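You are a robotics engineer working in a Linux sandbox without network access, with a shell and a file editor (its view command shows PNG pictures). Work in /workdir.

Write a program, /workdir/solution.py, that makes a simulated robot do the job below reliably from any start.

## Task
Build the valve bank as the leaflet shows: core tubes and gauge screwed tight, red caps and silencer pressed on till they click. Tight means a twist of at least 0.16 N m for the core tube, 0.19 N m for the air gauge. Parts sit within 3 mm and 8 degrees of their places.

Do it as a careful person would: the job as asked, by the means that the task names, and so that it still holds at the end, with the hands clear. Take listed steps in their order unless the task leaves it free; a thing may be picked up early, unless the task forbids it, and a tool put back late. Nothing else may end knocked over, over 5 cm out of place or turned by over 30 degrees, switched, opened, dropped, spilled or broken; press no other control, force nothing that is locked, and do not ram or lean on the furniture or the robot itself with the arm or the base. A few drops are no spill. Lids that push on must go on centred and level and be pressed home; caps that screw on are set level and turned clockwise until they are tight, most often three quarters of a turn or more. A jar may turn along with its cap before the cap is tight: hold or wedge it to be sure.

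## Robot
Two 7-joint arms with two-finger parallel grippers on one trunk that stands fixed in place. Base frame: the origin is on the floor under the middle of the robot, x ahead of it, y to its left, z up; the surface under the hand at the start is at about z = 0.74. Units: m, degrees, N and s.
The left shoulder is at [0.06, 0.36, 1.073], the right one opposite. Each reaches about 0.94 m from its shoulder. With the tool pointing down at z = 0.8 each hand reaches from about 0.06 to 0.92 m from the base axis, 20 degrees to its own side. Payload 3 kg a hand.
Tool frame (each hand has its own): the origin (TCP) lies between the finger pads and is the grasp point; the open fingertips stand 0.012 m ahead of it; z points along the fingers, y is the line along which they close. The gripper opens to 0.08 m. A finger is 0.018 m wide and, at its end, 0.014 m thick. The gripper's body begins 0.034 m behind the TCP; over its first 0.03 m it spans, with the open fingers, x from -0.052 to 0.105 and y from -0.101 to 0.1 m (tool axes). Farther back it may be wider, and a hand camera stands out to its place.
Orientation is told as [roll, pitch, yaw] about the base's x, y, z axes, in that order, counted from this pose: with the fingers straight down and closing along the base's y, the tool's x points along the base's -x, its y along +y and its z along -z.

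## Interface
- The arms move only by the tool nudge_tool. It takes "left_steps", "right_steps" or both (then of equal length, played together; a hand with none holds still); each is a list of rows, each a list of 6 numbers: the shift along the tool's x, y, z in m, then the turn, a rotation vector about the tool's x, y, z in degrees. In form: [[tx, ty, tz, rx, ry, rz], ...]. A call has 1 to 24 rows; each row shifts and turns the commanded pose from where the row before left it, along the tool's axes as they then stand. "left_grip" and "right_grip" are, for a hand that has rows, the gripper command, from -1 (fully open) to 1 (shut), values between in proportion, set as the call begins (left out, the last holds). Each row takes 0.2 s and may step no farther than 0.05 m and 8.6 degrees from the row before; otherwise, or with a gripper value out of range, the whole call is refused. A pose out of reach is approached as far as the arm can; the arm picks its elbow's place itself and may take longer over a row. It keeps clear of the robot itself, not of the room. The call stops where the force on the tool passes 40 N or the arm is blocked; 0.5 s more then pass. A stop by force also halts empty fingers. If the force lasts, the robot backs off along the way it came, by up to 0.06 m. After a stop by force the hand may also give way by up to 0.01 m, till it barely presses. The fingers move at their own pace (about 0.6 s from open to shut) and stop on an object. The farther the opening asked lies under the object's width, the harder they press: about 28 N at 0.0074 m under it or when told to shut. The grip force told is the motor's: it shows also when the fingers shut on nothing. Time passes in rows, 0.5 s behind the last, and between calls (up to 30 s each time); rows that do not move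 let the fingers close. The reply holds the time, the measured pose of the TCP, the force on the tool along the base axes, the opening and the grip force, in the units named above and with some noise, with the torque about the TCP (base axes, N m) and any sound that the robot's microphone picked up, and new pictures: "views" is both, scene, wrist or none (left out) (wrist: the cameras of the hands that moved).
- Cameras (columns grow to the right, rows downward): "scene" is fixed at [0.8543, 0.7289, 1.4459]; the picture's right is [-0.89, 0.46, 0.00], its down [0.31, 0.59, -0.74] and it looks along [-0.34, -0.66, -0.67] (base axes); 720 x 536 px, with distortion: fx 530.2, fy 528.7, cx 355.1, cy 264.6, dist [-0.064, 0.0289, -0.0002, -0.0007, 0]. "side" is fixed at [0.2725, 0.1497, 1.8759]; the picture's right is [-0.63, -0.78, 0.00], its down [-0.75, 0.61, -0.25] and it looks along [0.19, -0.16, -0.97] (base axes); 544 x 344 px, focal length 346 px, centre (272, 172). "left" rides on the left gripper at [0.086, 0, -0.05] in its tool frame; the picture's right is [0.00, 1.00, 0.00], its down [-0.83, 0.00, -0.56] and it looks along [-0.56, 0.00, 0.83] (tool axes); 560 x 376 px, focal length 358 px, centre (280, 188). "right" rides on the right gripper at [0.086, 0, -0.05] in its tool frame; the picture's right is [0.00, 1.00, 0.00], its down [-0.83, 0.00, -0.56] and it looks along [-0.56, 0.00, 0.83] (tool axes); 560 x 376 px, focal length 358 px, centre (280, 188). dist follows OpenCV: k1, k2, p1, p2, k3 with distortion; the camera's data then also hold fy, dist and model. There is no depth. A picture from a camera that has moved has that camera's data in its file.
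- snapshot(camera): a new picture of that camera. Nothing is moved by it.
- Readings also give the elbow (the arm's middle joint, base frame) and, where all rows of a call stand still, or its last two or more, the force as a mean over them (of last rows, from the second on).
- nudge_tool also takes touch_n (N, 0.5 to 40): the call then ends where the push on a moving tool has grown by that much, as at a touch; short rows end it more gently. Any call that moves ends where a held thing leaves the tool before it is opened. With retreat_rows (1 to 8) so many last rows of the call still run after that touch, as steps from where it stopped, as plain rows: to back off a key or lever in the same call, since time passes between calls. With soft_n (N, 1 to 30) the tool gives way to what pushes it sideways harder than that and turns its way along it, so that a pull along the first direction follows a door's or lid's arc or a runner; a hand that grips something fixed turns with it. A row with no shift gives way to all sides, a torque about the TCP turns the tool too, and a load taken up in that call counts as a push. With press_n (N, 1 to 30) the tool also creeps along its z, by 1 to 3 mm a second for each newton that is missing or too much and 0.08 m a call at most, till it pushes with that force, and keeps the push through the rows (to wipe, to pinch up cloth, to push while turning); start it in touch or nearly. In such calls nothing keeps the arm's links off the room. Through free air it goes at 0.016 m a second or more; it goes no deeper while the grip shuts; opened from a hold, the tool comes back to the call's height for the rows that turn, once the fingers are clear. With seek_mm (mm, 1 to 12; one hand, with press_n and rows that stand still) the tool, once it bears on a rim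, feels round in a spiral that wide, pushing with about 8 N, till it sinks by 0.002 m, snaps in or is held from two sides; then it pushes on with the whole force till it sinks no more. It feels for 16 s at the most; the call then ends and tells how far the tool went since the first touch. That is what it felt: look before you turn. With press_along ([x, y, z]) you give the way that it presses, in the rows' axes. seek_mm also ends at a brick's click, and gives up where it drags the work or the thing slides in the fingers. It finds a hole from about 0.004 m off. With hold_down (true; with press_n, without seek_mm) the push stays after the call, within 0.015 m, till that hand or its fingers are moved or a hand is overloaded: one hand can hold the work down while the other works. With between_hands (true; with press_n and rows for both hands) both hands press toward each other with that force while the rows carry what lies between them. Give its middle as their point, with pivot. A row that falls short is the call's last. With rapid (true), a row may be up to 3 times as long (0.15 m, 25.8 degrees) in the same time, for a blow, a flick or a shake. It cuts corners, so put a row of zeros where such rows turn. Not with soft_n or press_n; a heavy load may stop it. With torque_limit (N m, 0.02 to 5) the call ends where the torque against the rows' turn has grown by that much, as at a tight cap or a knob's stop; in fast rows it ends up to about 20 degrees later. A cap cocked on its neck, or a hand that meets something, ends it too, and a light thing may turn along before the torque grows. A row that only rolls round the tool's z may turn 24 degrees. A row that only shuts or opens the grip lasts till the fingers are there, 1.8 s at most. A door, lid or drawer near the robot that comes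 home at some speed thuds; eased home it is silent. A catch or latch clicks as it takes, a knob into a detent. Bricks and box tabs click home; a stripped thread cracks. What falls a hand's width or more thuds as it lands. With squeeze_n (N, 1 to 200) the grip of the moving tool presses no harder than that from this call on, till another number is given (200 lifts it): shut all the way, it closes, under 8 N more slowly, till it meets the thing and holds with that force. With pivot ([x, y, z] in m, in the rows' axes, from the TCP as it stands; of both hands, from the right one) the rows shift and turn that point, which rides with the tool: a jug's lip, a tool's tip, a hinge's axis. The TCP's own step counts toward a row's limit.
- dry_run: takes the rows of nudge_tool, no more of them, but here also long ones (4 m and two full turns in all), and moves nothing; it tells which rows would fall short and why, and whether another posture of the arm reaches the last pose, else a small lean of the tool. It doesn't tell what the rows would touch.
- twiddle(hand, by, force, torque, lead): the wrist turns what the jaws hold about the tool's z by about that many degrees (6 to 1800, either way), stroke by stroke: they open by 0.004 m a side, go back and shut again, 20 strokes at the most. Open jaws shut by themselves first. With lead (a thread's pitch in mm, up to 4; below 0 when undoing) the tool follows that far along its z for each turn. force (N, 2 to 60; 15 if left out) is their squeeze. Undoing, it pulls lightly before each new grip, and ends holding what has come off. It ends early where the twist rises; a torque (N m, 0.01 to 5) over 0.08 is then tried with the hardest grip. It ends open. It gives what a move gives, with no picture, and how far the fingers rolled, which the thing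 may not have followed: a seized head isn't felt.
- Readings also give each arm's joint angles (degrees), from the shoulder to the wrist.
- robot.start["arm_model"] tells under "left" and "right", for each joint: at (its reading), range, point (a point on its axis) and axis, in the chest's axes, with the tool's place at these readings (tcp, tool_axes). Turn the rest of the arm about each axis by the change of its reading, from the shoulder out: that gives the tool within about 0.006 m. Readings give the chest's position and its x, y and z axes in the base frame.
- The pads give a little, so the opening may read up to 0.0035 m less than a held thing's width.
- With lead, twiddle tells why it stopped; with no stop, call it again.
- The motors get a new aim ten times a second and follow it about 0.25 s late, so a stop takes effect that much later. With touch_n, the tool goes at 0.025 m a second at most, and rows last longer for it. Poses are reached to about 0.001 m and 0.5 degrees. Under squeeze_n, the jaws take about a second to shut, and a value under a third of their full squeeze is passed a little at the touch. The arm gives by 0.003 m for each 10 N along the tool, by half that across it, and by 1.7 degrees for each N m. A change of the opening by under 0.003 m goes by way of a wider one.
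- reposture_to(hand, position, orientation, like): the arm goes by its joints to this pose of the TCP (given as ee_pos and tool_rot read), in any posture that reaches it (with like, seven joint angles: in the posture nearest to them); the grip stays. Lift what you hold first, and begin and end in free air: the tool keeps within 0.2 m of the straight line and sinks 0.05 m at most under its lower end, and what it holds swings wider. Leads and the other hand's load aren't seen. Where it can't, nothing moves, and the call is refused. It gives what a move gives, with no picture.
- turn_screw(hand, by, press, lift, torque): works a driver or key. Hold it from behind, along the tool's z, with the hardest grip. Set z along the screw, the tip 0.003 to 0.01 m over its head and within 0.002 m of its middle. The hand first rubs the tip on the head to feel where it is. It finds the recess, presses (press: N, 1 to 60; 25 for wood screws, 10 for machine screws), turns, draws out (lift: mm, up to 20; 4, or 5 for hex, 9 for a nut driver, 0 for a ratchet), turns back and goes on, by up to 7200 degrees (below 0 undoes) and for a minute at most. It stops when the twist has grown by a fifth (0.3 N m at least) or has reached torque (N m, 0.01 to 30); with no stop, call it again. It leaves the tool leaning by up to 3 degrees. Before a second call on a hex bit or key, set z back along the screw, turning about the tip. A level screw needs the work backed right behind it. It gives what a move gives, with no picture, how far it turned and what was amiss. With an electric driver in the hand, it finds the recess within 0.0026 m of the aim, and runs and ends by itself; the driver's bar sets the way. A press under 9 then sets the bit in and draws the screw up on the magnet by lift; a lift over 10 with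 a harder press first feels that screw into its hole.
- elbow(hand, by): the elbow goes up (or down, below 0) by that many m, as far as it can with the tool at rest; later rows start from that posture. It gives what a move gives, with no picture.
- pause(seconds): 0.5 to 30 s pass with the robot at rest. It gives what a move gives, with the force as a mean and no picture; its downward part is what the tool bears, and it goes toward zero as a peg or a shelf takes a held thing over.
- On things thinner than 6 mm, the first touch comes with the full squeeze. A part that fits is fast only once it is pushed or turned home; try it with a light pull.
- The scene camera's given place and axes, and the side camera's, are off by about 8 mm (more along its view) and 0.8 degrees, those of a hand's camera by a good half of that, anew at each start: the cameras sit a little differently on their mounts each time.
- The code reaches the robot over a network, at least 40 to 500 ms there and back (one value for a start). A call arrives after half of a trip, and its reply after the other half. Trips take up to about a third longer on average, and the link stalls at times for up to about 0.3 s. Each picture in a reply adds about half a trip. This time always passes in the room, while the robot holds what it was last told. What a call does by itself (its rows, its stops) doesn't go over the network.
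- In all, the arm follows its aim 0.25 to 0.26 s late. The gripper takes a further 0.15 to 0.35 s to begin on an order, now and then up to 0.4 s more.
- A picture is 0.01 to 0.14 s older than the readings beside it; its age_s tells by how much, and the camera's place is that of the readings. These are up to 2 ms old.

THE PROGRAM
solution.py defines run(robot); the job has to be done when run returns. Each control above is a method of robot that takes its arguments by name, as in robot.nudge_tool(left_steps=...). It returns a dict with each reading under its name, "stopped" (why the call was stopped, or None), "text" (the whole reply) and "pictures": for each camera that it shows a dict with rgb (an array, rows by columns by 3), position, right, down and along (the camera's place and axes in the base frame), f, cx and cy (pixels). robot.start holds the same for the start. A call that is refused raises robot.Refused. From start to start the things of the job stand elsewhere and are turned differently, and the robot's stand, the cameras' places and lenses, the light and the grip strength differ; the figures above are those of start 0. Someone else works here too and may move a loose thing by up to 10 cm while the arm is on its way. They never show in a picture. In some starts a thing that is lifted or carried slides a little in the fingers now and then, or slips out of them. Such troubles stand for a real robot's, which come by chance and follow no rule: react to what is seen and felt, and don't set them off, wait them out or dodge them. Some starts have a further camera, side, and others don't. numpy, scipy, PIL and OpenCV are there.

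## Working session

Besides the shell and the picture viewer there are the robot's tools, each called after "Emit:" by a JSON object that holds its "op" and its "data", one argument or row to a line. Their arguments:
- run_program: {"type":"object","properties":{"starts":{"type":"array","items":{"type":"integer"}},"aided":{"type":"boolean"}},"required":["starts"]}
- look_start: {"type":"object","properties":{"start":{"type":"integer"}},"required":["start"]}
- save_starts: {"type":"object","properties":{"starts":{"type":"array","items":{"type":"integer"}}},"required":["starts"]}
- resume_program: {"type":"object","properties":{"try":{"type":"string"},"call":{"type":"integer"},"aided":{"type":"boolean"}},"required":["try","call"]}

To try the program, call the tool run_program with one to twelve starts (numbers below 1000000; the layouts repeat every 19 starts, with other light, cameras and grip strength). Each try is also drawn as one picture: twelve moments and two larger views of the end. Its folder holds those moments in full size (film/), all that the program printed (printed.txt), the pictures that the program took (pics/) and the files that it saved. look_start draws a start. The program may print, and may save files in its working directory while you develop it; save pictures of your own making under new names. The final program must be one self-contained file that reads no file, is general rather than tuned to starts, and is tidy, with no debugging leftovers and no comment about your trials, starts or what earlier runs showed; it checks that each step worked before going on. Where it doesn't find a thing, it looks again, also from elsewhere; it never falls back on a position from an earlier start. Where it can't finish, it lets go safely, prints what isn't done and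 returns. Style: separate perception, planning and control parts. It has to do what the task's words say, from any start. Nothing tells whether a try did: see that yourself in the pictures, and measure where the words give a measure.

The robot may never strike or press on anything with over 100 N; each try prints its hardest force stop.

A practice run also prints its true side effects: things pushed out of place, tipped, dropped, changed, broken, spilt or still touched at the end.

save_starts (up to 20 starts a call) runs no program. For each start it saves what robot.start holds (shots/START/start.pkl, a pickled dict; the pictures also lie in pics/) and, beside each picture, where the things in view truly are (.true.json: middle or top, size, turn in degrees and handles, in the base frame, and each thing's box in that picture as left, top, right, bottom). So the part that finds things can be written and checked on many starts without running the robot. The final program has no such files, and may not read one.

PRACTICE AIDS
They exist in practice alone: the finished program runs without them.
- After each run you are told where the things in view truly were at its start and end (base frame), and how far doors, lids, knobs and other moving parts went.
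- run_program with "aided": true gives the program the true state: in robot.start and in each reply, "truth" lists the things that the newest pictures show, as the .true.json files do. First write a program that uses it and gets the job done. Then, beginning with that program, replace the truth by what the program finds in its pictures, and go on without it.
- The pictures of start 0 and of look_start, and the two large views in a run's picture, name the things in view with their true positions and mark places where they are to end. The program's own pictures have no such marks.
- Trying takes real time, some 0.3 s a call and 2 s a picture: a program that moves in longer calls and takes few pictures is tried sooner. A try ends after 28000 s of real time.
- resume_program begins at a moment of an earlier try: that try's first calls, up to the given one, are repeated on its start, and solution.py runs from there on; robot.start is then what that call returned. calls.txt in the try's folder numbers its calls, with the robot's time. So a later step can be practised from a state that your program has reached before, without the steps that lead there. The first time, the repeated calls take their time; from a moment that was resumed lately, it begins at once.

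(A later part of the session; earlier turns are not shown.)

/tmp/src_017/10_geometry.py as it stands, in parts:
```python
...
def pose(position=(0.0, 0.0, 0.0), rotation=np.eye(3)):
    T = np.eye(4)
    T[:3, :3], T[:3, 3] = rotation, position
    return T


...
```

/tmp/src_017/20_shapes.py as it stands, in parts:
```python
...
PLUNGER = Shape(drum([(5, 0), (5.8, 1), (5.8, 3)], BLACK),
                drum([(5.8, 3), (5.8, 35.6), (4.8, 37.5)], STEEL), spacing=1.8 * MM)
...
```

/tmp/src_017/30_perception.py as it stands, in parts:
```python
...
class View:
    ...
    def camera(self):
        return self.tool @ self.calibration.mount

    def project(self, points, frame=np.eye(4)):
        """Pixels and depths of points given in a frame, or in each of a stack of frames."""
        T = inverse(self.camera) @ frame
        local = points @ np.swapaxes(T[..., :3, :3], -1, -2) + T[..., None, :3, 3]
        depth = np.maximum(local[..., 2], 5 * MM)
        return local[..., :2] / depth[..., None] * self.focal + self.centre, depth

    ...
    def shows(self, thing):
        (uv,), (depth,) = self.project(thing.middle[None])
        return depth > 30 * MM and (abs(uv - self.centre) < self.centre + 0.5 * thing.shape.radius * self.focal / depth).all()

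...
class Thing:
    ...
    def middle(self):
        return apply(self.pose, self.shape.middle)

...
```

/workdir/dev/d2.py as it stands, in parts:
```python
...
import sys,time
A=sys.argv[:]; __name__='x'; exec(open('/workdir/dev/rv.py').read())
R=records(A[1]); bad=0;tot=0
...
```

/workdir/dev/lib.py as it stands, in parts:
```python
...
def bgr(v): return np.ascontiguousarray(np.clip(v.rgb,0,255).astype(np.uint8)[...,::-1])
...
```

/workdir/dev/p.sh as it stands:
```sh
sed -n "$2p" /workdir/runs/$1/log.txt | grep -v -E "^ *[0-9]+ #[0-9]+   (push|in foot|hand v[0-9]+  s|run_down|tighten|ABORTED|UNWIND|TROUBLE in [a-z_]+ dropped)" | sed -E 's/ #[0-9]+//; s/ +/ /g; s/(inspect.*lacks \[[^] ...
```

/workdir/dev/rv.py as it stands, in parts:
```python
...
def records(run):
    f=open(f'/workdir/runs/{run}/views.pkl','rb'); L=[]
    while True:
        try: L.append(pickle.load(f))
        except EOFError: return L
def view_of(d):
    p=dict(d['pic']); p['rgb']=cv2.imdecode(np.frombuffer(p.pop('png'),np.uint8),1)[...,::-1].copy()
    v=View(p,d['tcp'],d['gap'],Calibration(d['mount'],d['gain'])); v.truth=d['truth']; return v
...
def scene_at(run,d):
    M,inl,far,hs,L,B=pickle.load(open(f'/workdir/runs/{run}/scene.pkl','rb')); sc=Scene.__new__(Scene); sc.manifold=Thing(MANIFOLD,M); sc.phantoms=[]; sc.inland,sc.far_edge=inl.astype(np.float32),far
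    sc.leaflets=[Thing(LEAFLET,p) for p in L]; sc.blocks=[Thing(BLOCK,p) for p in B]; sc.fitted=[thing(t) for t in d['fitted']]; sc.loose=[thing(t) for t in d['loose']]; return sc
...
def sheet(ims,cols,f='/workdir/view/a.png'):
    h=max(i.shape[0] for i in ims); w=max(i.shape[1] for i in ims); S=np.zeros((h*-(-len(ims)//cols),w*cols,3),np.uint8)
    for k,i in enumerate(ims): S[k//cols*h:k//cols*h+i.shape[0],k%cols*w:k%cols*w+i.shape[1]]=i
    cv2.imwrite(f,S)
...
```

```bash
cd /workdir && sed -n '237,242p' runs/017_start141/replies.txt | cut -c1-420; for r in 140 141 142 143; do echo "== $r"; grep -h "out of reach" runs/017_start$r/replies.txt | grep -v " dry " | cut -c1-520; done
```

```text
237 t=499.0 left n=24 {'squeeze_n': 200 'left_grip': 0.30000000000000004} p=[0.2839 0.0553 0.8121] r=[0.7 -22.2 -32.8] F=[-0.5 1.1 0.6] T=[-0.01 0.04 0.0] gap=0.0277 gf=0.1 el=1.3539 q=[-74.2 -19.3 133.3 168.3 -6.3 -21.1 36.8] 
238 t=499.8 left n=1 {'views': 'wrist'} p=[0.284 0.0553 0.8121] r=[0.7 -22.2 -32.8] F=[-0.4 1.1 0.4] T=[0.01 -0.01 0.01] gap=0.0277 gf=0.1 el=1.3539 q=[-74.3 -19.2 133.4 168.3 -6.4 -21.1 36.8] 
239 t=501.1 left n=2 {'left_grip': 0.30000000000000004} p=[0.2857 0.0527 0.8064] r=[0.3 -22.1 -30.9] F=[-0.1 0.0 0.1] T=[0.01 -0.01 -0.04] gap=0.0277 gf=0.0 el=1.3491 q=[-76.0 -20.7 135.4 167.3 -6.5 -21.3 39.3] 
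240 t=504.3 left n=12 {'touch_n': 6} p=[0.3027 0.0433 0.755] r=[0.3 -22.1 -30.9] F=[0.4 0.0 0.5] T=[-0.01 0.0 -0.02] gap=0.0277 gf=0.1 el=1.2942 q=[-87.3 -34.7 144.0 159.8 -14.8 -28.7 48.5] stops so far: 1, the hardest at 40 N | stopped in row 12 (left hand): the force on the tool passed its limit at 40 N (the readings are from after the stop); the commanded pose is now the measured one
241 t=505.7 left n=4 {} p=[0.2835 0.0537 0.8104] r=[0.3 -22.1 -30.9] F=[0.0 0.6 -0.6] T=[-0.01 0.01 0.0] gap=0.0277 gf=0.0 el=1.3512 q=[-72.3 -20.3 131.1 167.8 -9.5 -20.7 41.8] stops so far: 1, the hardest at 40 N
242 dry left {'stopped': None, 'every row is in reach': ''} every row is in reach
== 140
52 t=69.9 right n=0 {'hand': 'right' 'by': 0.25} p=[0.6151 -0.0653 0.901] r=[-0.1 -0.1 89.9] F=[0.1 0.1 0.7] T=[-0.03 -0.02 0.01] gap=0.0801 gf=0.0 el=1.3159 q=[1.8 28.8 28.1 109.1 -18.2 46.4 -50.2] right hand out of reach, approached as far as the arm can: row 1
56 t=75.1 right n=0 {'hand': 'right' 'by': 0.25} p=[0.6154 -0.0646 0.9204] r=[-0.1 -0.1 160.1] F=[0.1 0.7 -0.8] T=[-0.01 -0.03 -0.01] gap=0.0801 gf=0.2 el=1.3279 q=[22.2 24.0 6.2 109.0 -3.3 47.1 -130.0] right hand out of reach, approached as far as the arm can: row 1
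72 t=96.3 right n=0 {'hand': 'right' 'by': 0.25} p=[0.3787 -0.5391 1.0425] r=[-0.2 0.3 0.1] F=[0.7 0.7 -0.1] T=[-0.01 0.03 0.01] gap=0.0801 gf=0.0 el=1.3875 q=[-22.9 -30.7 -6.2 153.1 -4.1 57.7 -26.1] right hand out of reach, approached as far as the arm can: row 1
75 t=101.8 left n=0 {'hand': 'left' 'by': 0.25} p=[0.616 -0.0686 0.9278] r=[0.1 0.0 0.0] F=[-1.3 0.5 0.2] T=[0.02 0.0 0.0] gap=0.0798 gf=0.1 el=1.2807 q=[26.0 36.3 14.4 88.6 -10.3 56.4 43.4] left hand out of reach, approached as far as the arm can: row 1
79 t=107.0 left n=0 {'hand': 'left' 'by': 0.25} p=[0.6146 -0.0643 0.9004] r=[-0.1 0.0 -89.9] F=[1.0 1.3 -0.3] T=[-0.02 -0.02 0.01] gap=0.0798 gf=0.1 el=1.2714 q=[21.5 38.7 19.3 90.3 -14.9 53.6 -44.0] left hand out of reach, approached as far as the arm can: row 1
83 t=111.6 left n=0 {'hand': 'left' 'by': 0.25} p=[0.6152 -0.0659 0.9201] r=[-0.2 0.1 -160.1] F=[0.7 1.1 -0.3] T=[-0.01 -0.01 -0.02] gap=0.0798 gf=0.0 el=1.2749 q=[17.2 38.5 25.2 89.2 -18.7 56.6 -112.1] left hand out of reach, approached as far as the arm can: row 1
85 t=113.5 left n=0 {'hand': 'left' 'by': 0.25} p=[0.6152 -0.0662 0.9201] r=[-0.2 0.1 -160.1] F=[0.3 -0.6 1.4] T=[-0.02 0.01 0.0] gap=0.0798 gf=0.1 el=1.2782 q=[27.4 36.3 12.4 89.6 -9.1 55.2 -117.4] left hand out of reach, approached as far as the arm can: row 1
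100 t=164.3 left n=0 {'hand': 'left' 'by': 0.25} p=[0.3798 0.539 1.0389] r=[0.1 0.0 -0.2] F=[0.2 -1.1 -0.7] T=[0.04 -0.02 0.02] gap=0.0798 gf=0.1 el=1.3848 q=[-11.1 -31.7 -17.7 153.3 -11.0 57.5 -20.5] left hand out of reach, approached as far as the arm can: row 1
126 t=210.9 right n=0 {'hand': 'right' 'by': 0.25} p=[0.3773 -0.5395 1.0384] r=[0.0 -0.3 0.0] F=[-0.6 0.5 0.2] T=[-0.02 0.0 -0.01] gap=0.0799 gf=0.0 el=1.3835 q=[-11.8 -32.0 -17.3 153.8 -10.7 57.2 -20.9] right hand out of reach, approached as far as the arm can: row 1
138 t=234.4 left n=0 {'hand': 'left' 'by': 0.25} p=[0.4195 -0.0002 0.793] r=[0.5 64.9 -179.3] F=[0.8 -0.9 0.2] T=[-0.06 -0.01 -0.03] gap=0.0102 gf=41.1 el=1.0716 q=[135.0 83.8 -62.2 145.3 -3.7 -12.2 -70.8] left hand out of reach, approached as far as the arm can: row 1
141 t=239.2 left n=5 {} p=[0.4155 -0.0015 0.7759] r=[0.5 64.9 -179.4] F=[-0.3 -0.2 -1.1] T=[0.02 -0.01 0.02] gap=0.028 gf=0.1 el=1.0552 q=[135.2 85.7 -60.3 143.9 -2.8 -11.6 -69.2] left hand out of reach, approached as far as the arm can: row 1 (row 1: the arm would meet the robot's body; short by 0.011 m and 0.0 degrees)
142 t=239.9 left n=4 {} p=[0.4156 -0.0013 0.7758] r=[0.5 64.9 -179.4] F=[0.9 0.2 -0.7] T=[-0.02 0.0 0.02] gap=0.028 gf=0.1 el=1.0552 q=[135.2 85.7 -60.3 143.9 -2.8 -11.5 -69.2] left hand out of reach, approached as far as the arm can: row 1 (row 1: the arm would meet the robot's body; short by 0.02 m and 0.0 degrees)
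144 t=243.3 left n=0 {'hand': 'left' 'by': 0.25} p=[0.4156 -0.0013 0.7758] r=[0.5 64.9 -179.4] F=[0.7 0.0 0.8] T=[-0.03 -0.01 0.01] gap=0.028 gf=0.1 el=1.0588 q=[135.2 85.7 -60.3 143.9 -2.8 -11.5 -69.2] left hand out of reach, approached as far as the arm can: row 1
148 t=256.9 left n=0 {'hand': 'left' 'by': 0.25} p=[0.3801 0.5389 1.041] r=[0.0 -0.2 0.0] F=[0.1 1.1 -0.6] T=[0.0 -0.01 -0.04] gap=0.0801 gf=0.1 el=1.3764 q=[120.8 34.6 -151.1 152.8 18.7 59.5 -44.5] left hand out of reach, approached as far as the arm can: row 1
277 t=486.2 right n=0 {'hand': 'right' 'by': 0.25} p=[0.3829 -0.5435 1.0405] r=[0.0 0.0 0.4] F=[-0.4 0.1 -0.2] T=[-0.01 -0.04 -0.02] gap=0.0799 gf=0.0 el=1.3822 q=[-5.8 -31.8 -23.1 152.2 -14.0 58.2 -18.7] right hand out of reach, approached as far as the arm can: row 1
278 t=487.2 left n=0 {'hand': 'left' 'by': 0.25} p=[0.3805 0.5388 1.0409] r=[0.0 -0.2 -0.1] F=[0.0 -0.4 -0.3] T=[0.02 -0.01 -0.01] gap=0.0801 gf=0.1 el=1.3793 q=[126.6 33.0 -156.5 153.0 14.9 58.4 -41.3] left hand out of reach, approached as far as the arm can: row 1
326 t=572.9 left n=0 {'hand': 'left' 'by': 0.25} p=[0.772 0.0916 0.8371] r=[0.3 -0.1 -70.0] F=[-0.1 -0.1 -0.5] T=[0.02 -0.01 -0.01] gap=0.0281 gf=0.1 el=1.0902 q=[163.6 -83.2 -104.2 64.2 -77.8 80.1 -24.1] left hand out of reach, approached as far as the arm can: row 1
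334 t=582.7 left n=0 {'hand': 'left' 'by': 0.25} p=[0.7712 0.0923 0.7761] r=[0.3 -0.1 -70.0] F=[-1.1 0.3 0.5] T=[0.01 -0.04 0.02] gap=0.0108 gf=40.5 el=1.0286 q=[163.3 -97.9 -91.8 61.9 -96.4 84.5 -24.3] left hand out of reach, approached as far as the arm can: row 1
341 t=595.0 left n=0 {'hand': 'left' 'by': 0.25} p=[0.6173 0.0195 0.8984] r=[0.1 0.1 -75.2] F=[0.4 -0.4 0.8] T=[-0.02 -0.01 -0.01] gap=0.0078 gf=0.1 el=1.2539 q=[162.9 -48.2 -121.7 100.5 -47.5 59.6 -16.2] left hand out of reach, approached as far as the arm can: row 1
345 t=603.3 left n=0 {'hand': 'left' 'by': 0.25} p=[0.3802 0.5395 1.0399] r=[-0.1 -0.3 0.0] F=[-0.8 0.3 0.2] T=[-0.02 0.01 -0.01] gap=0.0078 gf=0.0 el=1.3797 q=[-4.4 -33.0 -24.2 153.0 -15.0 58.4 -17.2] left hand out of reach, approached as far as the arm can: row 1
357 t=654.0 left n=0 {'hand': 'left' 'by': 0.25} p=[0.3789 0.5409 1.0383] r=[-0.2 -0.1 0.1] F=[-0.4 0.1 -0.1] T=[0.01 0.05 0.02] gap=0.0801 gf=0.1 el=1.3851 q=[-17.6 -30.8 -11.8 153.5 -6.9 57.0 -23.9] left hand out of reach, approached as far as the arm can: row 1
369 t=675.0 right n=0 {'hand': 'right' 'by': 0.25} p=[0.3753 -0.0318 0.784] r=[0.5 59.1 60.4] F=[0.2 -0.6 -0.3] T=[0.01 -0.04 -0.01] gap=0.0104 gf=41.1 el=1.2174 q=[35.7 49.3 16.5 95.5 -17.7 97.3 1.6] right hand out of reach, approached as far as the arm can: row 1
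373 t=682.1 right n=0 {'hand': 'right' 'by': 0.25} p=[0.4003 0.0135 0.7932] r=[0.6 59.2 60.4] F=[-0.1 1.2 0.0] T=[-0.01 0.0 0.02] gap=0.0276 gf=0.0 el=1.1881 q=[48.5 54.6 3.3 80.6 -9.7 103.8 -5.2] right hand out of reach, approached as far as the arm can: row 1
386 t=707.6 right n=0 {'hand': 'right' 'by': 0.25} p=[0.3783 -0.5384 1.0403] r=[-0.1 -0.1 0.0] F=[0.7 -0.1 0.2] T=[-0.04 0.02 0.0] gap=0.0801 gf=0.1 el=1.3863 q=[-27.7 -30.7 -1.6 153.7 -1.0 56.9 -28.5] right hand out of reach, approached as far as the arm can: row 1
443 t=803.9 right n=0 {'hand': 'right' 'by': 0.25} p=[0.6203 -0.1599 0.8625] r=[0.0 -0.1 -165.5] F=[-0.7 -0.7 -0.4] T=[-0.02 0.0 -0.02] gap=0.0165 gf=40.5 el=1.3158 q=[-6.9 28.0 27.0 117.0 -19.6 39.4 -161.8] right hand out of reach, approached as far as the arm can: row 1
526 t=935.7 left n=0 {'hand': 'left' 'by': 0.25} p=[0.7376 0.0928 0.8164] r=[0.1 -14.9 77.0] F=[0.5 0.1 0.5] T=[-0.02 0.01 0.04] gap=0.0326 gf=0.1 el=1.1972 q=[35.8 53.5 -15.6 76.8 -2.4 54.3 104.5] left hand out of reach, approached as far as the arm can: row 1
614 t=1087.4 right n=0 {'hand': 'right' 'by': 0.25} p=[0.3808 -0.541 1.0399] r=[0.1 -0.2 0.2] F=[0.1 -1.1 0.6] T=[0.06 -0.03 0.01] gap=0.0794 gf=0.0 el=1.3805 q=[-11.8 -31.4 -17.2 153.0 -10.3 57.4 -21.2] right hand out of reach, approached as far as the arm can: row 1
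680 t=1237.3 right n=0 {'hand': 'right' 'by': 0.25} p=[0.3636 -0.0985 0.7922] r=[0.2 65.8 150.0] F=[-0.3 -1.1 0.0] T=[-0.02 0.03 -0.01] gap=0.0162 gf=40.6 el=1.3127 q=[-89.6 -29.2 154.2 144.0 -74.7 55.7 -13.2] right hand out of reach, approached as far as the arm can: row 1
686 t=1249.3 right n=0 {'hand': 'right' 'by': 0.25} p=[0.3713 -0.1474 0.9082] r=[-0.1 0.1 90.1] F=[0.6 0.0 0.5] T=[0.01 -0.01 0.0] gap=0.0799 gf=0.0 el=1.3926 q=[-100.8 16.5 131.0 159.1 -22.8 34.0 -39.5] right hand out of reach, approached as far as the arm can: row 1
694 t=1261.8 right n=0 {'hand': 'right' 'by': 0.25} p=[0.4198 -0.0976 0.9081] r=[-0.2 0.2 -179.9] F=[-0.5 0.1 -0.4] T=[-0.01 -0.03 0.07] gap=0.0799 gf=0.1 el=1.3855 q=[-61.0 8.5 95.4 147.4 -15.1 34.1 -133.1] right hand out of reach, approached as far as the arm can: row 1
698 t=1268.7 right n=0 {'hand': 'right' 'by': 0.25} p=[0.42 0.0001 0.8355] r=[-0.3 -0.1 90.2] F=[-0.3 -1.0 -0.4] T=[-0.02 0.04 0.0] gap=0.0332 gf=0.2 el=1.3462 q=[13.4 20.8 29.4 134.9 -21.8 28.2 -29.7] right hand out of reach, approached as far as the arm can: row 1
707 t=1283.2 right n=0 {'hand': 'right' 'by': 0.25} p=[0.6184 0.0201 0.8608] r=[0.0 -0.2 -150.4] F=[-0.4 0.0 -0.2] T=[-0.06 -0.01 -0.01] gap=0.0165 gf=41.1 el=1.2676 q=[12.8 39.9 24.6 96.7 -21.0 48.2 -162.9] right hand out of reach, approached as far as the arm can: row 1
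819 t=1451.0 right n=0 {'hand': 'right' 'by': 0.25} p=[0.8876 -0.3958 0.8285] r=[-0.1 -25.0 10.6] F=[-0.1 -1.0 0.3] T=[0.02 -0.02 0.01] gap=0.0574 gf=0.1 el=1.1575 q=[5.2 60.6 -11.3 68.6 28.5 29.0 -31.1] right hand out of reach, approached as far as the arm can: row 1
829 t=1463.0 right n=0 {'hand': 'right' 'by': 0.25} p=[0.9105 -0.3937 0.7729] r=[-0.1 -24.9 10.1] F=[-0.8 -0.1 0.4] T=[-0.02 -0.02 -0.01] gap=0.0408 gf=40.7 el=1.0801 q=[3.6 74.4 -11.3 51.3 26.6 32.1 -27.0] right hand out of reach, approached as far as the arm can: row 1
838 t=1475.5 right n=0 {'hand': 'right' 'by': 0.25} p=[0.7755 -0.3651 0.9089] r=[-0.1 0.0 -0.1] F=[0.0 -0.1 -0.5] T=[-0.01 -0.01 0.04] gap=0.0798 gf=0.0 el=1.2625 q=[8.2 39.9 -11.0 84.9 8.4 56.0 -4.8] right hand out of reach, approached as far as the arm can: row 1
845 t=1485.5 right n=0 {'hand': 'right' 'by': 0.25} p=[0.8197 -0.3653 0.9154] r=[-0.2 20.1 179.9] F=[-0.9 1.0 -0.4] T=[-0.04 0.0 -0.03] gap=0.0798 gf=0.0 el=1.2663 q=[-9.4 39.1 10.2 92.2 -11.1 29.4 -173.7] right hand out of reach, approached as far as the arm can: row 1
850 t=1497.3 right n=0 {'hand': 'right' 'by': 0.25} p=[0.8836 -0.3829 0.8332] r=[-0.1 -25.1 -20.1] F=[-0.1 -0.1 0.1] T=[0.01 0.01 0.0] gap=0.0568 gf=0.1 el=1.1601 q=[13.3 60.6 -19.8 70.9 13.2 27.7 16.4] right hand out of reach, approached as far as the arm can: row 1
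857 t=1506.5 right n=0 {'hand': 'right' 'by': 0.25} p=[0.9087 -0.3921 0.7786] r=[0.0 -25.0 -20.1] F=[-0.2 -0.8 -0.3] T=[0.0 0.0 -0.03] gap=0.0407 gf=40.7 el=1.0854 q=[9.0 74.2 -18.7 53.0 12.9 31.4 17.8] right hand out of reach, approached as far as the arm can: row 1
877 t=1537.1 right n=0 {'hand': 'right' 'by': 0.25} p=[0.6348 -0.291 0.9094] r=[-0.1 0.3 150.2] F=[0.7 -0.3 0.2] T=[-0.07 0.02 -0.01] gap=0.0799 gf=0.0 el=1.348 q=[-10.1 18.4 17.3 121.0 -8.3 41.3 -137.7] right hand out of reach, approached as far as the arm can: row 1
1018 t=1776.1 left n=0 {'hand': 'left' 'by': 0.25} p=[0.6744 0.0661 0.9252] r=[-0.1 0.0 -159.9] F=[0.2 0.3 0.5] T=[0.03 0.02 -0.02] gap=0.0079 gf=0.1 el=1.2936 q=[10.7 33.2 17.6 94.9 -11.9 53.9 -127.3] left hand out of reach, approached as far as the arm can: row 1
1120 t=1973.3 right n=0 {'hand': 'right' 'by': 0.25} p=[0.7123 -0.1421 0.9083] r=[0.3 0.1 150.1] F=[-0.3 1.0 0.0] T=[-0.01 0.01 0.0] gap=0.0801 gf=0.1 el=1.2838 q=[4.8 35.6 16.3 93.3 -12.1 53.0 -124.5] right hand out of reach, approached as far as the arm can: row 1
1151 t=2047.5 left n=0 {'hand': 'left' 'by': 0.25} p=[0.4799 0.0003 0.9076] r=[-0.2 0.3 -179.9] F=[-0.5 0.2 -0.4] T=[-0.01 0.0 0.01] gap=0.0801 gf=0.0 el=1.3521 q=[-1.8 19.4 42.7 125.8 -20.4 41.4 -125.1] left hand out of reach, approached as far as the arm can: row 1
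1247 t=2220.1 right n=0 {'hand': 'right' 'by': 0.25} p=[0.3285 -0.4698 0.9981] r=[0.2 0.0 -25.2] F=[0.3 0.7 0.7] T=[-0.04 -0.02 -0.02] gap=0.0801 gf=0.0 el=1.3533 q=[-9.7 -44.9 -14.2 168.7 -11.8 56.0 12.0] right hand out of reach, approached as far as the arm can: row 1
1271 t=2255.1 left n=0 {'hand': 'left' 'by': 0.25} p=[0.3314 0.471 0.9993] r=[-0.1 -0.1 24.7] F=[0.6 0.1 -0.6] T=[-0.05 0.03 0.03] gap=0.0801 gf=0.1 el=1.3584 q=[-24.3 -43.4 2.3 168.5 2.0 54.8 1.0] left hand out of reach, approached as far as the arm can: row 1
1275 t=2260.1 left n=0 {'hand': 'left' 'by': 0.25} p=[0.3306 0.1511 0.9994] r=[-0.1 -0.2 24.7] F=[0.3 -0.8 -0.2] T=[0.02 0.0 0.02] gap=0.0801 gf=0.0 el=1.3783 q=[17.1 -33.8 21.8 160.6 15.0 52.1 50.8] left hand out of reach, approached as far as the arm can: row 1
1296 t=2290.2 right n=0 {'hand': 'right' 'by': 0.25} p=[0.6562 -0.0435 0.908] r=[-0.3 0.2 59.9] F=[-0.1 0.2 0.6] T=[0.01 -0.03 0.0] gap=0.0801 gf=0.0 el=1.2904 q=[9.0 34.4 22.1 97.0 -16.1 51.8 -22.3] right hand out of reach, approached as far as the arm can: row 1
1333 t=2358.4 left n=0 {'hand': 'left' 'by': 0.25} p=[0.7771 0.0537 0.8155] r=[0.2 -15.0 -40.4] F=[-0.6 -0.5 -0.7] T=[-0.02 -0.01 -0.01] gap=0.0399 gf=0.0 el=1.1878 q=[9.7 55.7 16.7 78.0 -14.6 34.2 -11.5] left hand out of reach, approached as far as the arm can: row 1
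1343 t=2370.1 left n=0 {'hand': 'left' 'by': 0.25} p=[0.7923 0.0462 0.7553] r=[0.3 -14.9 -40.5] F=[-0.3 -0.4 -0.2] T=[-0.01 0.01 0.0] gap=0.0227 gf=40.9 el=1.1263 q=[12.1 66.4 15.3 67.0 -14.9 34.3 -12.5] left hand out of reach, approached as far as the arm can: row 1
1346 t=2377.7 left n=0 {'hand': 'left' 'by': 0.25} p=[0.4314 0.0023 0.7761] r=[0.1 -15.1 -90.2] F=[-0.6 0.4 0.2] T=[0.0 0.02 0.01] gap=0.0227 gf=40.9 el=1.3079 q=[13.2 30.8 25.6 138.2 -5.7 4.8 -49.8] left hand out of reach, approached as far as the arm can: row 1
1359 t=2398.1 left n=0 {'hand': 'left' 'by': 0.25} p=[0.4789 0.0014 0.9087] r=[0.1 -0.1 -179.8] F=[0.3 -0.8 0.0] T=[0.03 -0.01 -0.01] gap=0.0799 gf=0.1 el=1.3531 q=[1.9 17.9 38.8 126.3 -16.9 40.9 -127.6] left hand out of reach, approached as far as the arm can: row 1
1364 t=2407.8 left n=0 {'hand': 'left' 'by': 0.25} p=[0.3297 0.4699 1.0022] r=[0.1 -0.2 24.7] F=[0.5 -0.2 0.2] T=[0.02 -0.01 0.01] gap=0.0799 gf=0.2 el=1.3493 q=[-38.0 -45.8 17.5 168.1 14.8 57.0 -9.0] left hand out of reach, approached as far as the arm can: row 1
< truncated lines 59-261 >
...0.01] gap=0.011 gf=36.6 el=1.1088 q=[14.8 69.9 -11.1 55.5 19.2 41.5 -20.7] right hand out of reach, approached as far as the arm can: row 1
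257 t=433.3 right n=0 {'hand': 'right' 'by': 0.25} p=[0.7702 -0.1639 0.9077] r=[-0.1 0.1 -59.8] F=[0.8 0.2 -0.2] T=[0.02 0.03 0.0] gap=0.0798 gf=0.0 el=1.2369 q=[32.2 46.4 -23.4 77.1 19.4 60.6 65.5] right hand out of reach, approached as far as the arm can: row 1
259 t=442.3 right n=0 {'hand': 'right' 'by': 0.25} p=[0.7699 -0.164 0.9078] r=[0.0 0.1 -59.7] F=[0.3 -0.8 0.7] T=[0.05 -0.01 0.0] gap=0.0798 gf=0.1 el=1.2441 q=[24.8 44.5 -12.8 77.5 10.5 59.2 69.9] right hand out of reach, approached as far as the arm can: row 1
337 t=628.7 right n=0 {'hand': 'right' 'by': 0.25} p=[0.4189 0.0 0.7939] r=[-0.3 65.1 179.7] F=[-0.9 0.1 0.5] T=[0.0 -0.03 -0.01] gap=0.0105 gf=36.9 el=1.0662 q=[135.8 85.7 -67.0 144.2 -26.0 -12.3 -50.9] right hand out of reach, approached as far as the arm can: row 1
340 t=633.3 right n=4 {} p=[0.4194 0.0003 0.7748] r=[-0.3 65.1 179.7] F=[0.0 0.2 -0.1] T=[0.01 -0.02 0.0] gap=0.0274 gf=0.1 el=1.0535 q=[135.2 87.9 -64.9 142.5 -24.8 -12.2 -49.4] right hand out of reach, approached as far as the arm can: row 1 (row 1: the arm would meet the robot's body; short by 0.02 m and 0.0 degrees)
341 t=634.1 right n=4 {} p=[0.4194 0.0003 0.7748] r=[-0.3 65.1 179.7] F=[0.0 -0.5 0.6] T=[0.01 -0.02 0.01] gap=0.0274 gf=0.2 el=1.0535 q=[135.2 87.9 -64.9 142.5 -24.8 -12.2 -49.4] right hand out of reach, approached as far as the arm can: row 1 (row 1: the arm would meet the robot's body; short by 0.019 m and 0.0 degrees)
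343 t=637.2 right n=0 {'hand': 'right' 'by': 0.25} p=[0.4194 0.0003 0.7748] r=[-0.3 65.1 179.7] F=[-0.9 0.5 0.2] T=[-0.02 0.0 0.01] gap=0.0274 gf=0.1 el=1.0535 q=[135.2 87.9 -64.9 142.5 -24.8 -12.2 -49.4] right hand out of reach, approached as far as the arm can: row 1
347 t=651.2 right n=0 {'hand': 'right' 'by': 0.25} p=[0.3825 -0.5396 1.0438] r=[-0.3 0.2 0.1] F=[-0.7 -0.1 0.2] T=[0.04 -0.05 0.01] gap=0.0799 gf=0.1 el=1.3844 q=[132.4 31.5 -161.9 152.3 10.5 58.4 -37.7] right hand out of reach, approached as far as the arm can: row 1
360 t=678.7 left n=0 {'hand': 'left' 'by': 0.25} p=[0.3816 0.5389 1.0393] r=[0.0 0.1 -0.1] F=[-0.3 -0.5 -0.1] T=[0.01 0.03 -0.02] gap=0.08 gf=0.0 el=1.3835 q=[-10.0 -31.4 -18.5 152.9 -11.3 57.8 -20.0] left hand out of reach, approached as far as the arm can: row 1
363 t=686.4 right n=0 {'hand': 'right' 'by': 0.25} p=[0.4244 -0.0016 0.8356] r=[-0.1 -0.1 89.8] F=[0.4 0.0 -1.3] T=[0.0 -0.03 -0.01] gap=0.0285 gf=0.1 el=1.3453 q=[72.3 20.2 -25.8 134.7 18.6 28.0 -58.4] right hand out of reach, approached as far as the arm can: row 1
370 t=698.8 right n=0 {'hand': 'right' 'by': 0.25} p=[0.6673 -0.0618 0.8381] r=[0.1 0.1 75.0] F=[-0.4 -0.5 -0.2] T=[0.0 0.01 -0.01] gap=0.0109 gf=37.1 el=1.2584 q=[45.4 41.8 -22.0 96.4 20.4 45.9 -60.9] right hand out of reach, approached as far as the arm can: row 1
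384 t=724.7 right n=0 {'hand': 'right' 'by': 0.25} p=[0.3792 -0.5407 1.0388] r=[0.2 0.1 0.2] F=[0.6 -1.6 0.8] T=[-0.03 0.04 0.0] gap=0.0798 gf=0.1 el=1.3799 q=[-6.6 -32.3 -22.4 153.0 -13.7 58.3 -18.6] right hand out of reach, approached as far as the arm can: row 1
450 t=889.1 right n=0 {'hand': 'right' 'by': 0.25} p=[0.379 -0.5403 1.0417] r=[-0.1 -0.1 0.0] F=[-0.2 0.6 -0.2] T=[-0.03 -0.01 0.0] gap=0.0802 gf=0.0 el=1.3854 q=[-13.4 -31.6 -15.7 153.2 -9.7 57.7 -21.6] right hand out of reach, approached as far as the arm can: row 1
463 t=917.3 left n=0 {'hand': 'left' 'by': 0.25} p=[0.3794 0.5416 1.0413] r=[-0.1 0.2 -0.1] F=[-0.3 0.2 -0.6] T=[0.03 -0.04 0.03] gap=0.0801 gf=0.1 el=1.3852 q=[-17.6 -30.7 -11.7 152.9 -7.0 57.7 -24.0] left hand out of reach, approached as far as the arm can: row 1
476 t=941.1 right n=0 {'hand': 'right' 'by': 0.25} p=[0.5275 0.0844 0.7924] r=[-0.7 65.8 119.7] F=[0.9 -0.3 -1.2] T=[0.03 0.01 -0.01] gap=0.0165 gf=37.1 el=1.1453 q=[72.2 63.7 -19.9 73.8 -37.6 83.8 -44.6] right hand out of reach, approached as far as the arm can: row 1
483 t=961.1 right n=0 {'hand': 'right' 'by': 0.25} p=[0.3795 -0.5389 1.0433] r=[-0.3 0.2 -0.2] F=[1.0 1.5 0.2] T=[-0.05 0.05 -0.02] gap=0.08 gf=0.1 el=1.3786 q=[-5.2 -33.1 -23.2 152.7 -14.8 59.2 -16.9] right hand out of reach, approached as far as the arm can: row 1
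496 t=987.4 left n=0 {'hand': 'left' 'by': 0.25} p=[0.3813 0.5413 1.0381] r=[-0.1 0.3 0.0] F=[0.2 -0.5 0.1] T=[0.01 0.03 0.0] gap=0.0801 gf=0.2 el=1.39 q=[-17.0 -30.1 -12.2 152.9 -7.3 57.2 -23.5] left hand out of reach, approached as far as the arm can: row 1
670 t=1272.1 left n=0 {'hand': 'left' 'by': 0.25} p=[0.6123 0.0845 0.907] r=[-0.2 0.3 -149.8] F=[0.5 0.2 0.4] T=[0.01 0.02 -0.02] gap=0.0797 gf=0.2 el=1.3276 q=[7.7 24.9 20.0 111.8 -12.2 45.3 -115.2] left hand out of reach, approached as far as the arm can: row 1
678 t=1301.6 left n=0 {'hand': 'left' 'by': 0.25} p=[0.382 0.5388 1.0415] r=[-0.1 0.3 0.0] F=[1.0 -0.4 0.5] T=[0.01 -0.04 -0.03] gap=0.0797 gf=0.1 el=1.3811 q=[-5.1 -32.3 -23.1 152.4 -14.3 58.9 -17.4] left hand out of reach, approached as far as the arm can: row 1
687 t=1321.2 right n=0 {'hand': 'right' 'by': 0.25} p=[0.5286 -0.0 0.7766] r=[-0.3 -15.2 90.0] F=[-1.2 1.0 -0.6] T=[0.03 0.0 0.04] gap=0.0163 gf=36.9 el=1.2856 q=[26.5 34.8 10.9 121.9 22.6 15.9 -76.3] right hand out of reach, approached as far as the arm can: row 1
717 t=1380.0 left n=0 {'hand': 'left' 'by': 0.25} p=[0.4336 0.2168 0.793] r=[0.2 66.1 -59.9] F=[-0.3 0.1 -1.0] T=[-0.02 0.02 0.04] gap=0.0164 gf=36.6 el=1.2491 q=[54.4 43.5 -21.5 112.3 -13.0 87.1 -21.8] left hand out of reach, approached as far as the arm can: row 1
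733 t=1407.7 left n=0 {'hand': 'left' 'by': 0.25} p=[0.38 0.5404 1.0414] r=[0.2 0.0 0.2] F=[-0.5 0.1 0.5] T=[0.01 0.01 -0.01] gap=0.0804 gf=0.0 el=1.3826 q=[-10.6 -31.9 -18.3 153.0 -11.4 58.0 -19.9] left hand out of reach, approached as far as the arm can: row 1
737 t=1416.4 right n=0 {'hand': 'right' 'by': 0.25} p=[0.4323 0.2163 0.8345] r=[-0.1 -0.1 99.9] F=[0.7 -0.4 0.2] T=[-0.02 0.01 0.01] gap=0.0328 gf=0.1 el=1.2514 q=[41.5 42.7 18.1 94.1 -17.0 45.7 -32.8] right hand out of reach, approached as far as the arm can: row 1
744 t=1429.3 right n=0 {'hand': 'right' 'by': 0.25} p=[0.6677 -0.0007 0.8621] r=[0.0 0.4 -150.1] F=[0.3 0.3 -1.2] T=[-0.01 -0.01 -0.02] gap=0.0163 gf=36.4 el=1.2515 q=[16.9 42.8 16.7 88.8 -14.7 50.1 -171.1] right hand out of reach, approached as far as the arm can: row 1
805 t=1519.0 right n=0 {'hand': 'right' 'by': 0.25} p=[0.3799 -0.5405 1.0399] r=[0.1 0.0 -0.1] F=[0.3 0.2 0.1] T=[-0.01 0.0 -0.01] gap=0.0798 gf=0.0 el=1.3821 q=[-10.0 -31.7 -18.9 153.0 -11.5 57.9 -20.0] right hand out of reach, approached as far as the arm can: row 1
945 t=1785.5 right n=0 {'hand': 'right' 'by': 0.25} p=[0.4182 -0.1034 0.8215] r=[0.0 -25.2 -8.5] F=[0.5 -0.6 -0.3] T=[0.01 0.0 0.0] gap=0.0573 gf=0.0 el=1.3427 q=[-85.3 -24.8 119.6 151.4 -57.6 -3.2 106.4] right hand out of reach, approached as far as the arm can: row 1
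951 t=1794.6 right n=0 {'hand': 'right' 'by': 0.25} p=[0.44 -0.1091 0.7662] r=[0.1 -25.3 -8.8] F=[0.3 0.6 3.1] T=[0.01 0.01 -0.02] gap=0.041 gf=36.8 el=1.2864 q=[-94.5 -37.9 132.8 150.1 -24.6 -14.0 82.0] right hand out of reach, approached as far as the arm can: row 1
967 t=1825.6 right n=0 {'hand': 'right' 'by': 0.25} p=[0.4937 -0.1193 0.9079] r=[0.0 -0.1 -29.9] F=[0.4 0.9 0.8] T=[0.0 0.01 0.02] gap=0.0797 gf=0.0 el=1.3766 q=[-97.4 -10.5 127.2 137.7 13.9 36.6 49.1] right hand out of reach, approached as far as the arm can: row 1
971 t=1854.4 right n=0 {'hand': 'right' 'by': 0.25} p=[0.3799 -0.5408 1.039] r=[0.0 -0.2 0.0] F=[0.0 -0.1 0.1] T=[0.0 0.03 0.0] gap=0.0797 gf=0.1 el=1.3471 q=[-163.0 41.5 135.9 151.8 -30.8 64.0 -4.4] right hand out of reach, approached as far as the arm can: row 1
997 t=1911.1 left n=0 {'hand': 'left' 'by': 0.25} p=[0.3924 0.139 0.82] r=[-0.2 -25.3 -0.6] F=[0.0 0.0 -0.9] T=[-0.02 0.0 0.02] gap=0.0566 gf=0.1 el=1.3225 q=[-78.9 -28.6 134.5 144.6 127.4 -2.3 -66.6] left hand out of reach, approached as far as the arm can: row 1
1005 t=1921.9 left n=0 {'hand': 'left' 'by': 0.25} p=[0.4197 0.1377 0.7663] r=[-0.2 -24.9 -0.3] F=[0.5 0.3 0.5] T=[-0.01 -0.03 -0.01] gap=0.0407 gf=37.4 el=1.2837 q=[-95.2 -37.2 144.2 134.3 147.1 0.2 -89.9] left hand out of reach, approached as far as the arm can: row 1
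1009 t=1936.9 left n=0 {'hand': 'left' 'by': 0.25} p=[0.6625 -0.1218 0.8331] r=[0.6 65.0 -164.5] F=[0.7 -0.4 -1.1] T=[-0.02 -0.01 0.01] gap=0.0407 gf=36.8 el=1.1866 q=[-118.5 -55.5 159.9 83.4 -77.6 43.0 -50.0] left hand out of reach, approached as far as the arm can: row 1
1018 t=1950.4 left n=0 {'hand': 'left' 'by': 0.25} p=[0.6113 -0.1374 0.8348] r=[0.2 65.0 -164.7] F=[0.7 0.0 -0.2] T=[-0.01 0.0 0.04] gap=0.0565 gf=0.0 el=1.2008 q=[-108.1 -53.7 153.3 89.6 -71.5 42.6 -48.6] left hand out of reach, approached as far as the arm can: row 1
1021 t=1961.7 left n=0 {'hand': 'left' 'by': 0.25} p=[0.3772 0.5408 1.0407] r=[0.1 -0.1 0.1] F=[0.8 1.1 0.1] T=[0.0 0.0 0.0] gap=0.0798 gf=0.0 el=1.3441 q=[-163.1 42.2 136.1 151.9 -31.1 64.8 -4.0] left hand out of reach, approached as far as the arm can: row 1
1022 t=1962.6 right n=0 {'hand': 'right' 'by': 0.25} p=[0.3797 -0.541 1.0391] r=[0.0 -0.2 0.0] F=[-0.2 1.1 -0.3] T=[-0.02 -0.01 0.0] gap=0.0797 gf=0.0 el=1.3497 q=[-162.6 41.8 135.6 151.8 -31.2 64.2 -4.1] right hand out of reach, approached as far as the arm can: row 1
1023 t=1963.8 right n=0 {'hand': 'right' 'by': 0.25} p=[0.3797 -0.541 1.0391] r=[0.0 -0.2 0.0] F=[0.3 0.2 0.7] T=[0.03 -0.02 0.03] gap=0.0797 gf=0.2 el=1.3497 q=[-162.6 41.8 135.6 151.8 -31.2 64.2 -4.1] right hand out of reach, approached as far as the arm can: row 1
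1026 t=1972.6 right n=0 {'hand': 'right' 'by': 0.25} p=[0.668 -0.121 0.8691] r=[0.0 0.1 -163.6] F=[0.8 -0.8 -0.5] T=[0.0 0.02 -0.03] gap=0.058 gf=0.1 el=1.2959 q=[11.9 33.0 10.4 103.5 -8.2 44.1 -169.8] right hand out of reach, approached as far as the arm can: row 1
1081 t=2057.9 right n=0 {'hand': 'right' 'by': 0.25} p=[0.3825 -0.5394 1.0392] r=[0.0 -0.2 0.1] F=[-0.6 0.3 0.0] T=[0.0 0.03 -0.02] gap=0.0797 gf=0.1 el=1.386 q=[-24.8 -29.9 -4.3 153.2 -2.4 56.5 -27.3] right hand out of reach, approached as far as the arm can: row 1
1082 t=2058.8 left n=0 {'hand': 'left' 'by': 0.25} p=[0.3771 0.5416 1.0406] r=[0.2 0.0 0.2] F=[-0.5 0.1 -1.1] T=[-0.05 -0.03 -0.02] gap=0.0798 gf=0.0 el=1.3463 q=[-162.7 42.4 135.7 151.8 -31.5 64.9 -3.8] left hand out of reach, approached as far as the arm can: row 1
1084 t=2060.1 left n=0 {'hand': 'left' 'by': 0.25} p=[0.3771 0.5416 1.0406] r=[0.2 0.0 0.2] F=[-0.2 -0.1 0.8] T=[0.04 0.0 -0.02] gap=0.0798 gf=0.2 el=1.3463 q=[-162.7 42.4 135.7 151.8 -31.5 64.9 -3.8] left hand out of reach, approached as far as the arm can: row 1
1085 t=2061.1 left n=0 {'hand': 'left' 'by': 0.25} p=[0.3771 0.5416 1.0406] r=[0.2 0.0 0.2] F=[0.8 0.4 -0.1] T=[0.01 0.03 0.0] gap=0.0798 gf=0.1 el=1.3463 q=[-162.7 42.4 135.7 151.8 -31.5 64.9 -3.8] left hand out of reach, approached as far as the arm can: row 1
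1087 t=2066.6 left n=0 {'hand': 'left' 'by': 0.25} p=[0.783 0.4602 0.8244] r=[0.1 0.1 -107.2] F=[0.1 0.4 -0.1] T=[0.0 0.0 0.02] gap=0.0458 gf=0.1 el=1.2133 q=[-17.4 50.5 12.4 80.1 -12.5 50.6 -108.6] left hand out of reach, approached as far as the arm can: row 1
1108 t=2099.2 left n=0 {'hand': 'left' 'by': 0.25} p=[0.7571 0.2815 0.9069] r=[-0.1 0.1 -150.0] F=[0.7 -0.2 0.3] T=[0.02 -0.02 0.03] gap=0.0798 gf=0.1 el=1.2728 q=[-1.0 37.3 9.1 89.5 -7.0 53.7 -139.6] left hand out of reach, approached as far as the arm can: row 1
1129 t=2137.8 left n=0 {'hand': 'left' 'by': 0.25} p=[0.381 0.5401 1.0428] r=[0.2 0.1 -0.1] F=[0.3 0.1 -1.4] T=[0.05 0.03 0.03] gap=0.0795 gf=0.2 el=1.3778 q=[-4.7 -32.8 -23.7 152.5 -14.9 58.9 -17.2] left hand out of reach, approached as far as the arm can: row 1
1162 t=2195.2 right n=0 {'hand': 'right' 'by': 0.25} p=[0.6898 -0.0604 0.8796] r=[-0.2 -0.1 89.9] F=[-0.5 0.2 -0.8] T=[0.01 -0.01 0.0] gap=0.0757 gf=37.6 el=1.2694 q=[17.3 39.0 9.7 91.2 -7.9 50.3 -60.0] right hand out of reach, approached as far as the arm can: row 1
1220 t=2302.2 left n=0 {'hand': 'left' 'by': 0.25} p=[0.3798 0.5401 1.0415] r=[0.1 0.1 0.0] F=[-1.5 -0.8 -0.6] T=[0.03 0.01 -0.02] gap=0.0797 gf=0.0 el=1.3831 q=[-10.2 -31.8 -18.7 152.9 -11.5 58.1 -20.0] left hand out of reach, approached as far as the arm can: row 1
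1246 t=2347.5 right n=0 {'hand': 'right' 'by': 0.25} p=[0.7783 -0.1138 0.8356] r=[-0.1 -0.1 -82.6] F=[-0.3 0.2 -0.1] T=[-0.01 -0.02 0.0] gap=0.046 gf=0.1 el=1.184 q=[26.7 55.7 -11.7 68.4 11.4 57.0 96.3] right hand out of reach, approached as far as the arm can: row 1
1256 t=2368.3 right n=0 {'hand': 'right' 'by': 0.25} p=[0.6669 -0.0004 0.888] r=[0.1 0.4 -179.6] F=[-0.3 0.2 -0.7] T=[0.01 0.01 0.03] gap=0.0294 gf=37.1 el=1.2592 q=[16.6 40.5 17.4 88.7 -14.6 52.7 -141.6] right hand out of reach, approached as far as the arm can: row 1
1292 t=2432.2 right n=0 {'hand': 'right' 'by': 0.25} p=[0.3326 -0.4671 1.0007] r=[-0.2 0.0 -25.0] F=[-0.7 0.0 -0.1] T=[-0.03 0.01 -0.01] gap=0.0798 gf=0.0 el=1.358 q=[-13.6 -43.8 -8.7 168.2 -7.5 55.5 9.4] right hand out of reach, approached as far as the arm can: row 1
1324 t=2502.9 right n=0 {'hand': 'right' 'by': 0.25} p=[0.3781 -0.5393 1.0404] r=[-0.1 0.1 -0.1] F=[0.6 -0.2 -0.8] T=[-0.02 0.01 -0.02] gap=0.0799 gf=0.1 el=1.3865 q=[-24.7 -30.7 -4.6 153.5 -3.0 57.1 -26.9] right hand out of reach, approached as far as the arm can: row 1
1468 t=2741.1 left n=0 {'hand': 'left' 'by': 0.25} p=[0.7111 0.1321 0.9093] r=[0.2 0.0 -149.9] F=[0.0 -0.2 -1.1] T=[0.02 -0.04 -0.02] gap=0.0798 gf=0.0 el=1.2765 q=[-2.3 37.7 26.0 92.7 -19.1 53.9 -119.7] left hand out of reach, approached as far as the arm can: row 1
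1470 t=2743.1 left n=0 {'hand': 'left' 'by': 0.25} p=[0.7112 0.1324 0.9094] r=[0.2 0.0 -149.9] F=[0.3 0.2 -0.1] T=[-0.03 0.02 -0.01] gap=0.0798 gf=0.1 el=1.2836 q=[6.2 35.6 15.5 93.1 -11.1 52.7 -124.3] left hand out of reach, approached as far as the arm can: row 1
1493 t=2793.4 left n=0 {'hand': 'left' 'by': 0.25} p=[0.3805 0.5414 1.0396] r=[0.1 0.2 0.1] F=[0.3 -0.8 -0.3] T=[0.0 -0.01 -0.02] gap=0.0801 gf=0.0 el=1.3787 q=[-4.3 -32.6 -24.4 152.7 -15.3 58.6 -17.0] left hand out of reach, approached as far as the arm can: row 1
1515 t=2842.8 left n=0 {'hand': 'left' 'by': 0.25} p=[0.4311 -0.0042 0.7744] r=[0.1 49.7 -89.6] F=[0.1 -0.1 -0.4] T=[0.05 -0.01 -0.02] gap=0.0227 gf=37.6 el=1.2301 q=[64.7 47.1 -12.1 97.9 -18.8 78.5 -25.7] left hand out of reach, approached as far as the arm can: row 1
1549 t=2896.8 left n=0 {'hand': 'left' 'by': 0.25} p=[0.6855 0.4908 0.8453] r=[0.1 0.0 -30.2] F=[-0.2 -0.1 -0.5] T=[0.05 0.02 0.03] gap=0.0307 gf=0.2 el=1.2873 q=[6.1 34.7 -19.0 106.7 16.3 41.2 -52.3] left hand out of reach, approached as far as the arm can: row 1
1595 t=2965.2 left n=0 {'hand': 'left' 'by': 0.25} p=[0.3779 0.5383 1.0399] r=[0.1 0.2 0.1] F=[-0.4 -0.2 0.2] T=[0.03 -0.02 0.05] gap=0.0804 gf=0.0 el=1.3819 q=[-10.8 -32.1 -18.0 153.4 -11.3 58.0 -20.0] left hand out of reach, approached as far as the arm can: row 1
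```

```bash
cd /workdir && W=150 sh dev/p.sh 017_start142 17,34 | grep -E "inspect|comb|DROP"; python - <<'E'
import sys; sys.argv=['x']; __name__='x'; exec(open('/workdir/dev/rv.py').read())
R=records('017_start142'); ims=[]
for d in R[30:75]:
    if not d['manifold'] is None and not d['load']:
        v=view_of(d); p=Thing(PLUNGER,d['manifold']@pose((0.032,-0.014,0.035)))
        if v.shows(p) and np.linalg.norm(v.camera[:3,3]-p.middle)<0.27:
            c=v.project(p.middle[None])[0][0]; o=np.clip(np.round(c-100).astype(int),0,[360,176]); im=cv2.resize(bgr(v)[o[1]:o[1]+200,o[0]:o[0]+200],None,fx=1.6,fy=1.6); cv2.putText(im,str(d['n']),(5,20),0,0.7,(0,255,255),2); ims.append(im)
sheet(ims[:8],4)
E
```

```text
 250 DROP plunger row 10 of 16 hand m(1 28 120) ['m(34 34 53) tilt 17 yaw -154.0']
 268 inspect (0.667 0.008) v[36, 37, 38] lacks ['plunger']
 268 comb ['plunger'] ['near'] cpu 30 []
 437 comb ['plunger'] [] cpu 92 []
 644 DROP plunger row 9 of 27 hand m(-28 -45 121) ['m(34 34 53) tilt 17 yaw -154.0', 'm(30 -62 54) tilt 39 yaw -122.0']
 662 inspect (0.635 -0.076) v[67, 68, 69] lacks ['plunger']
```

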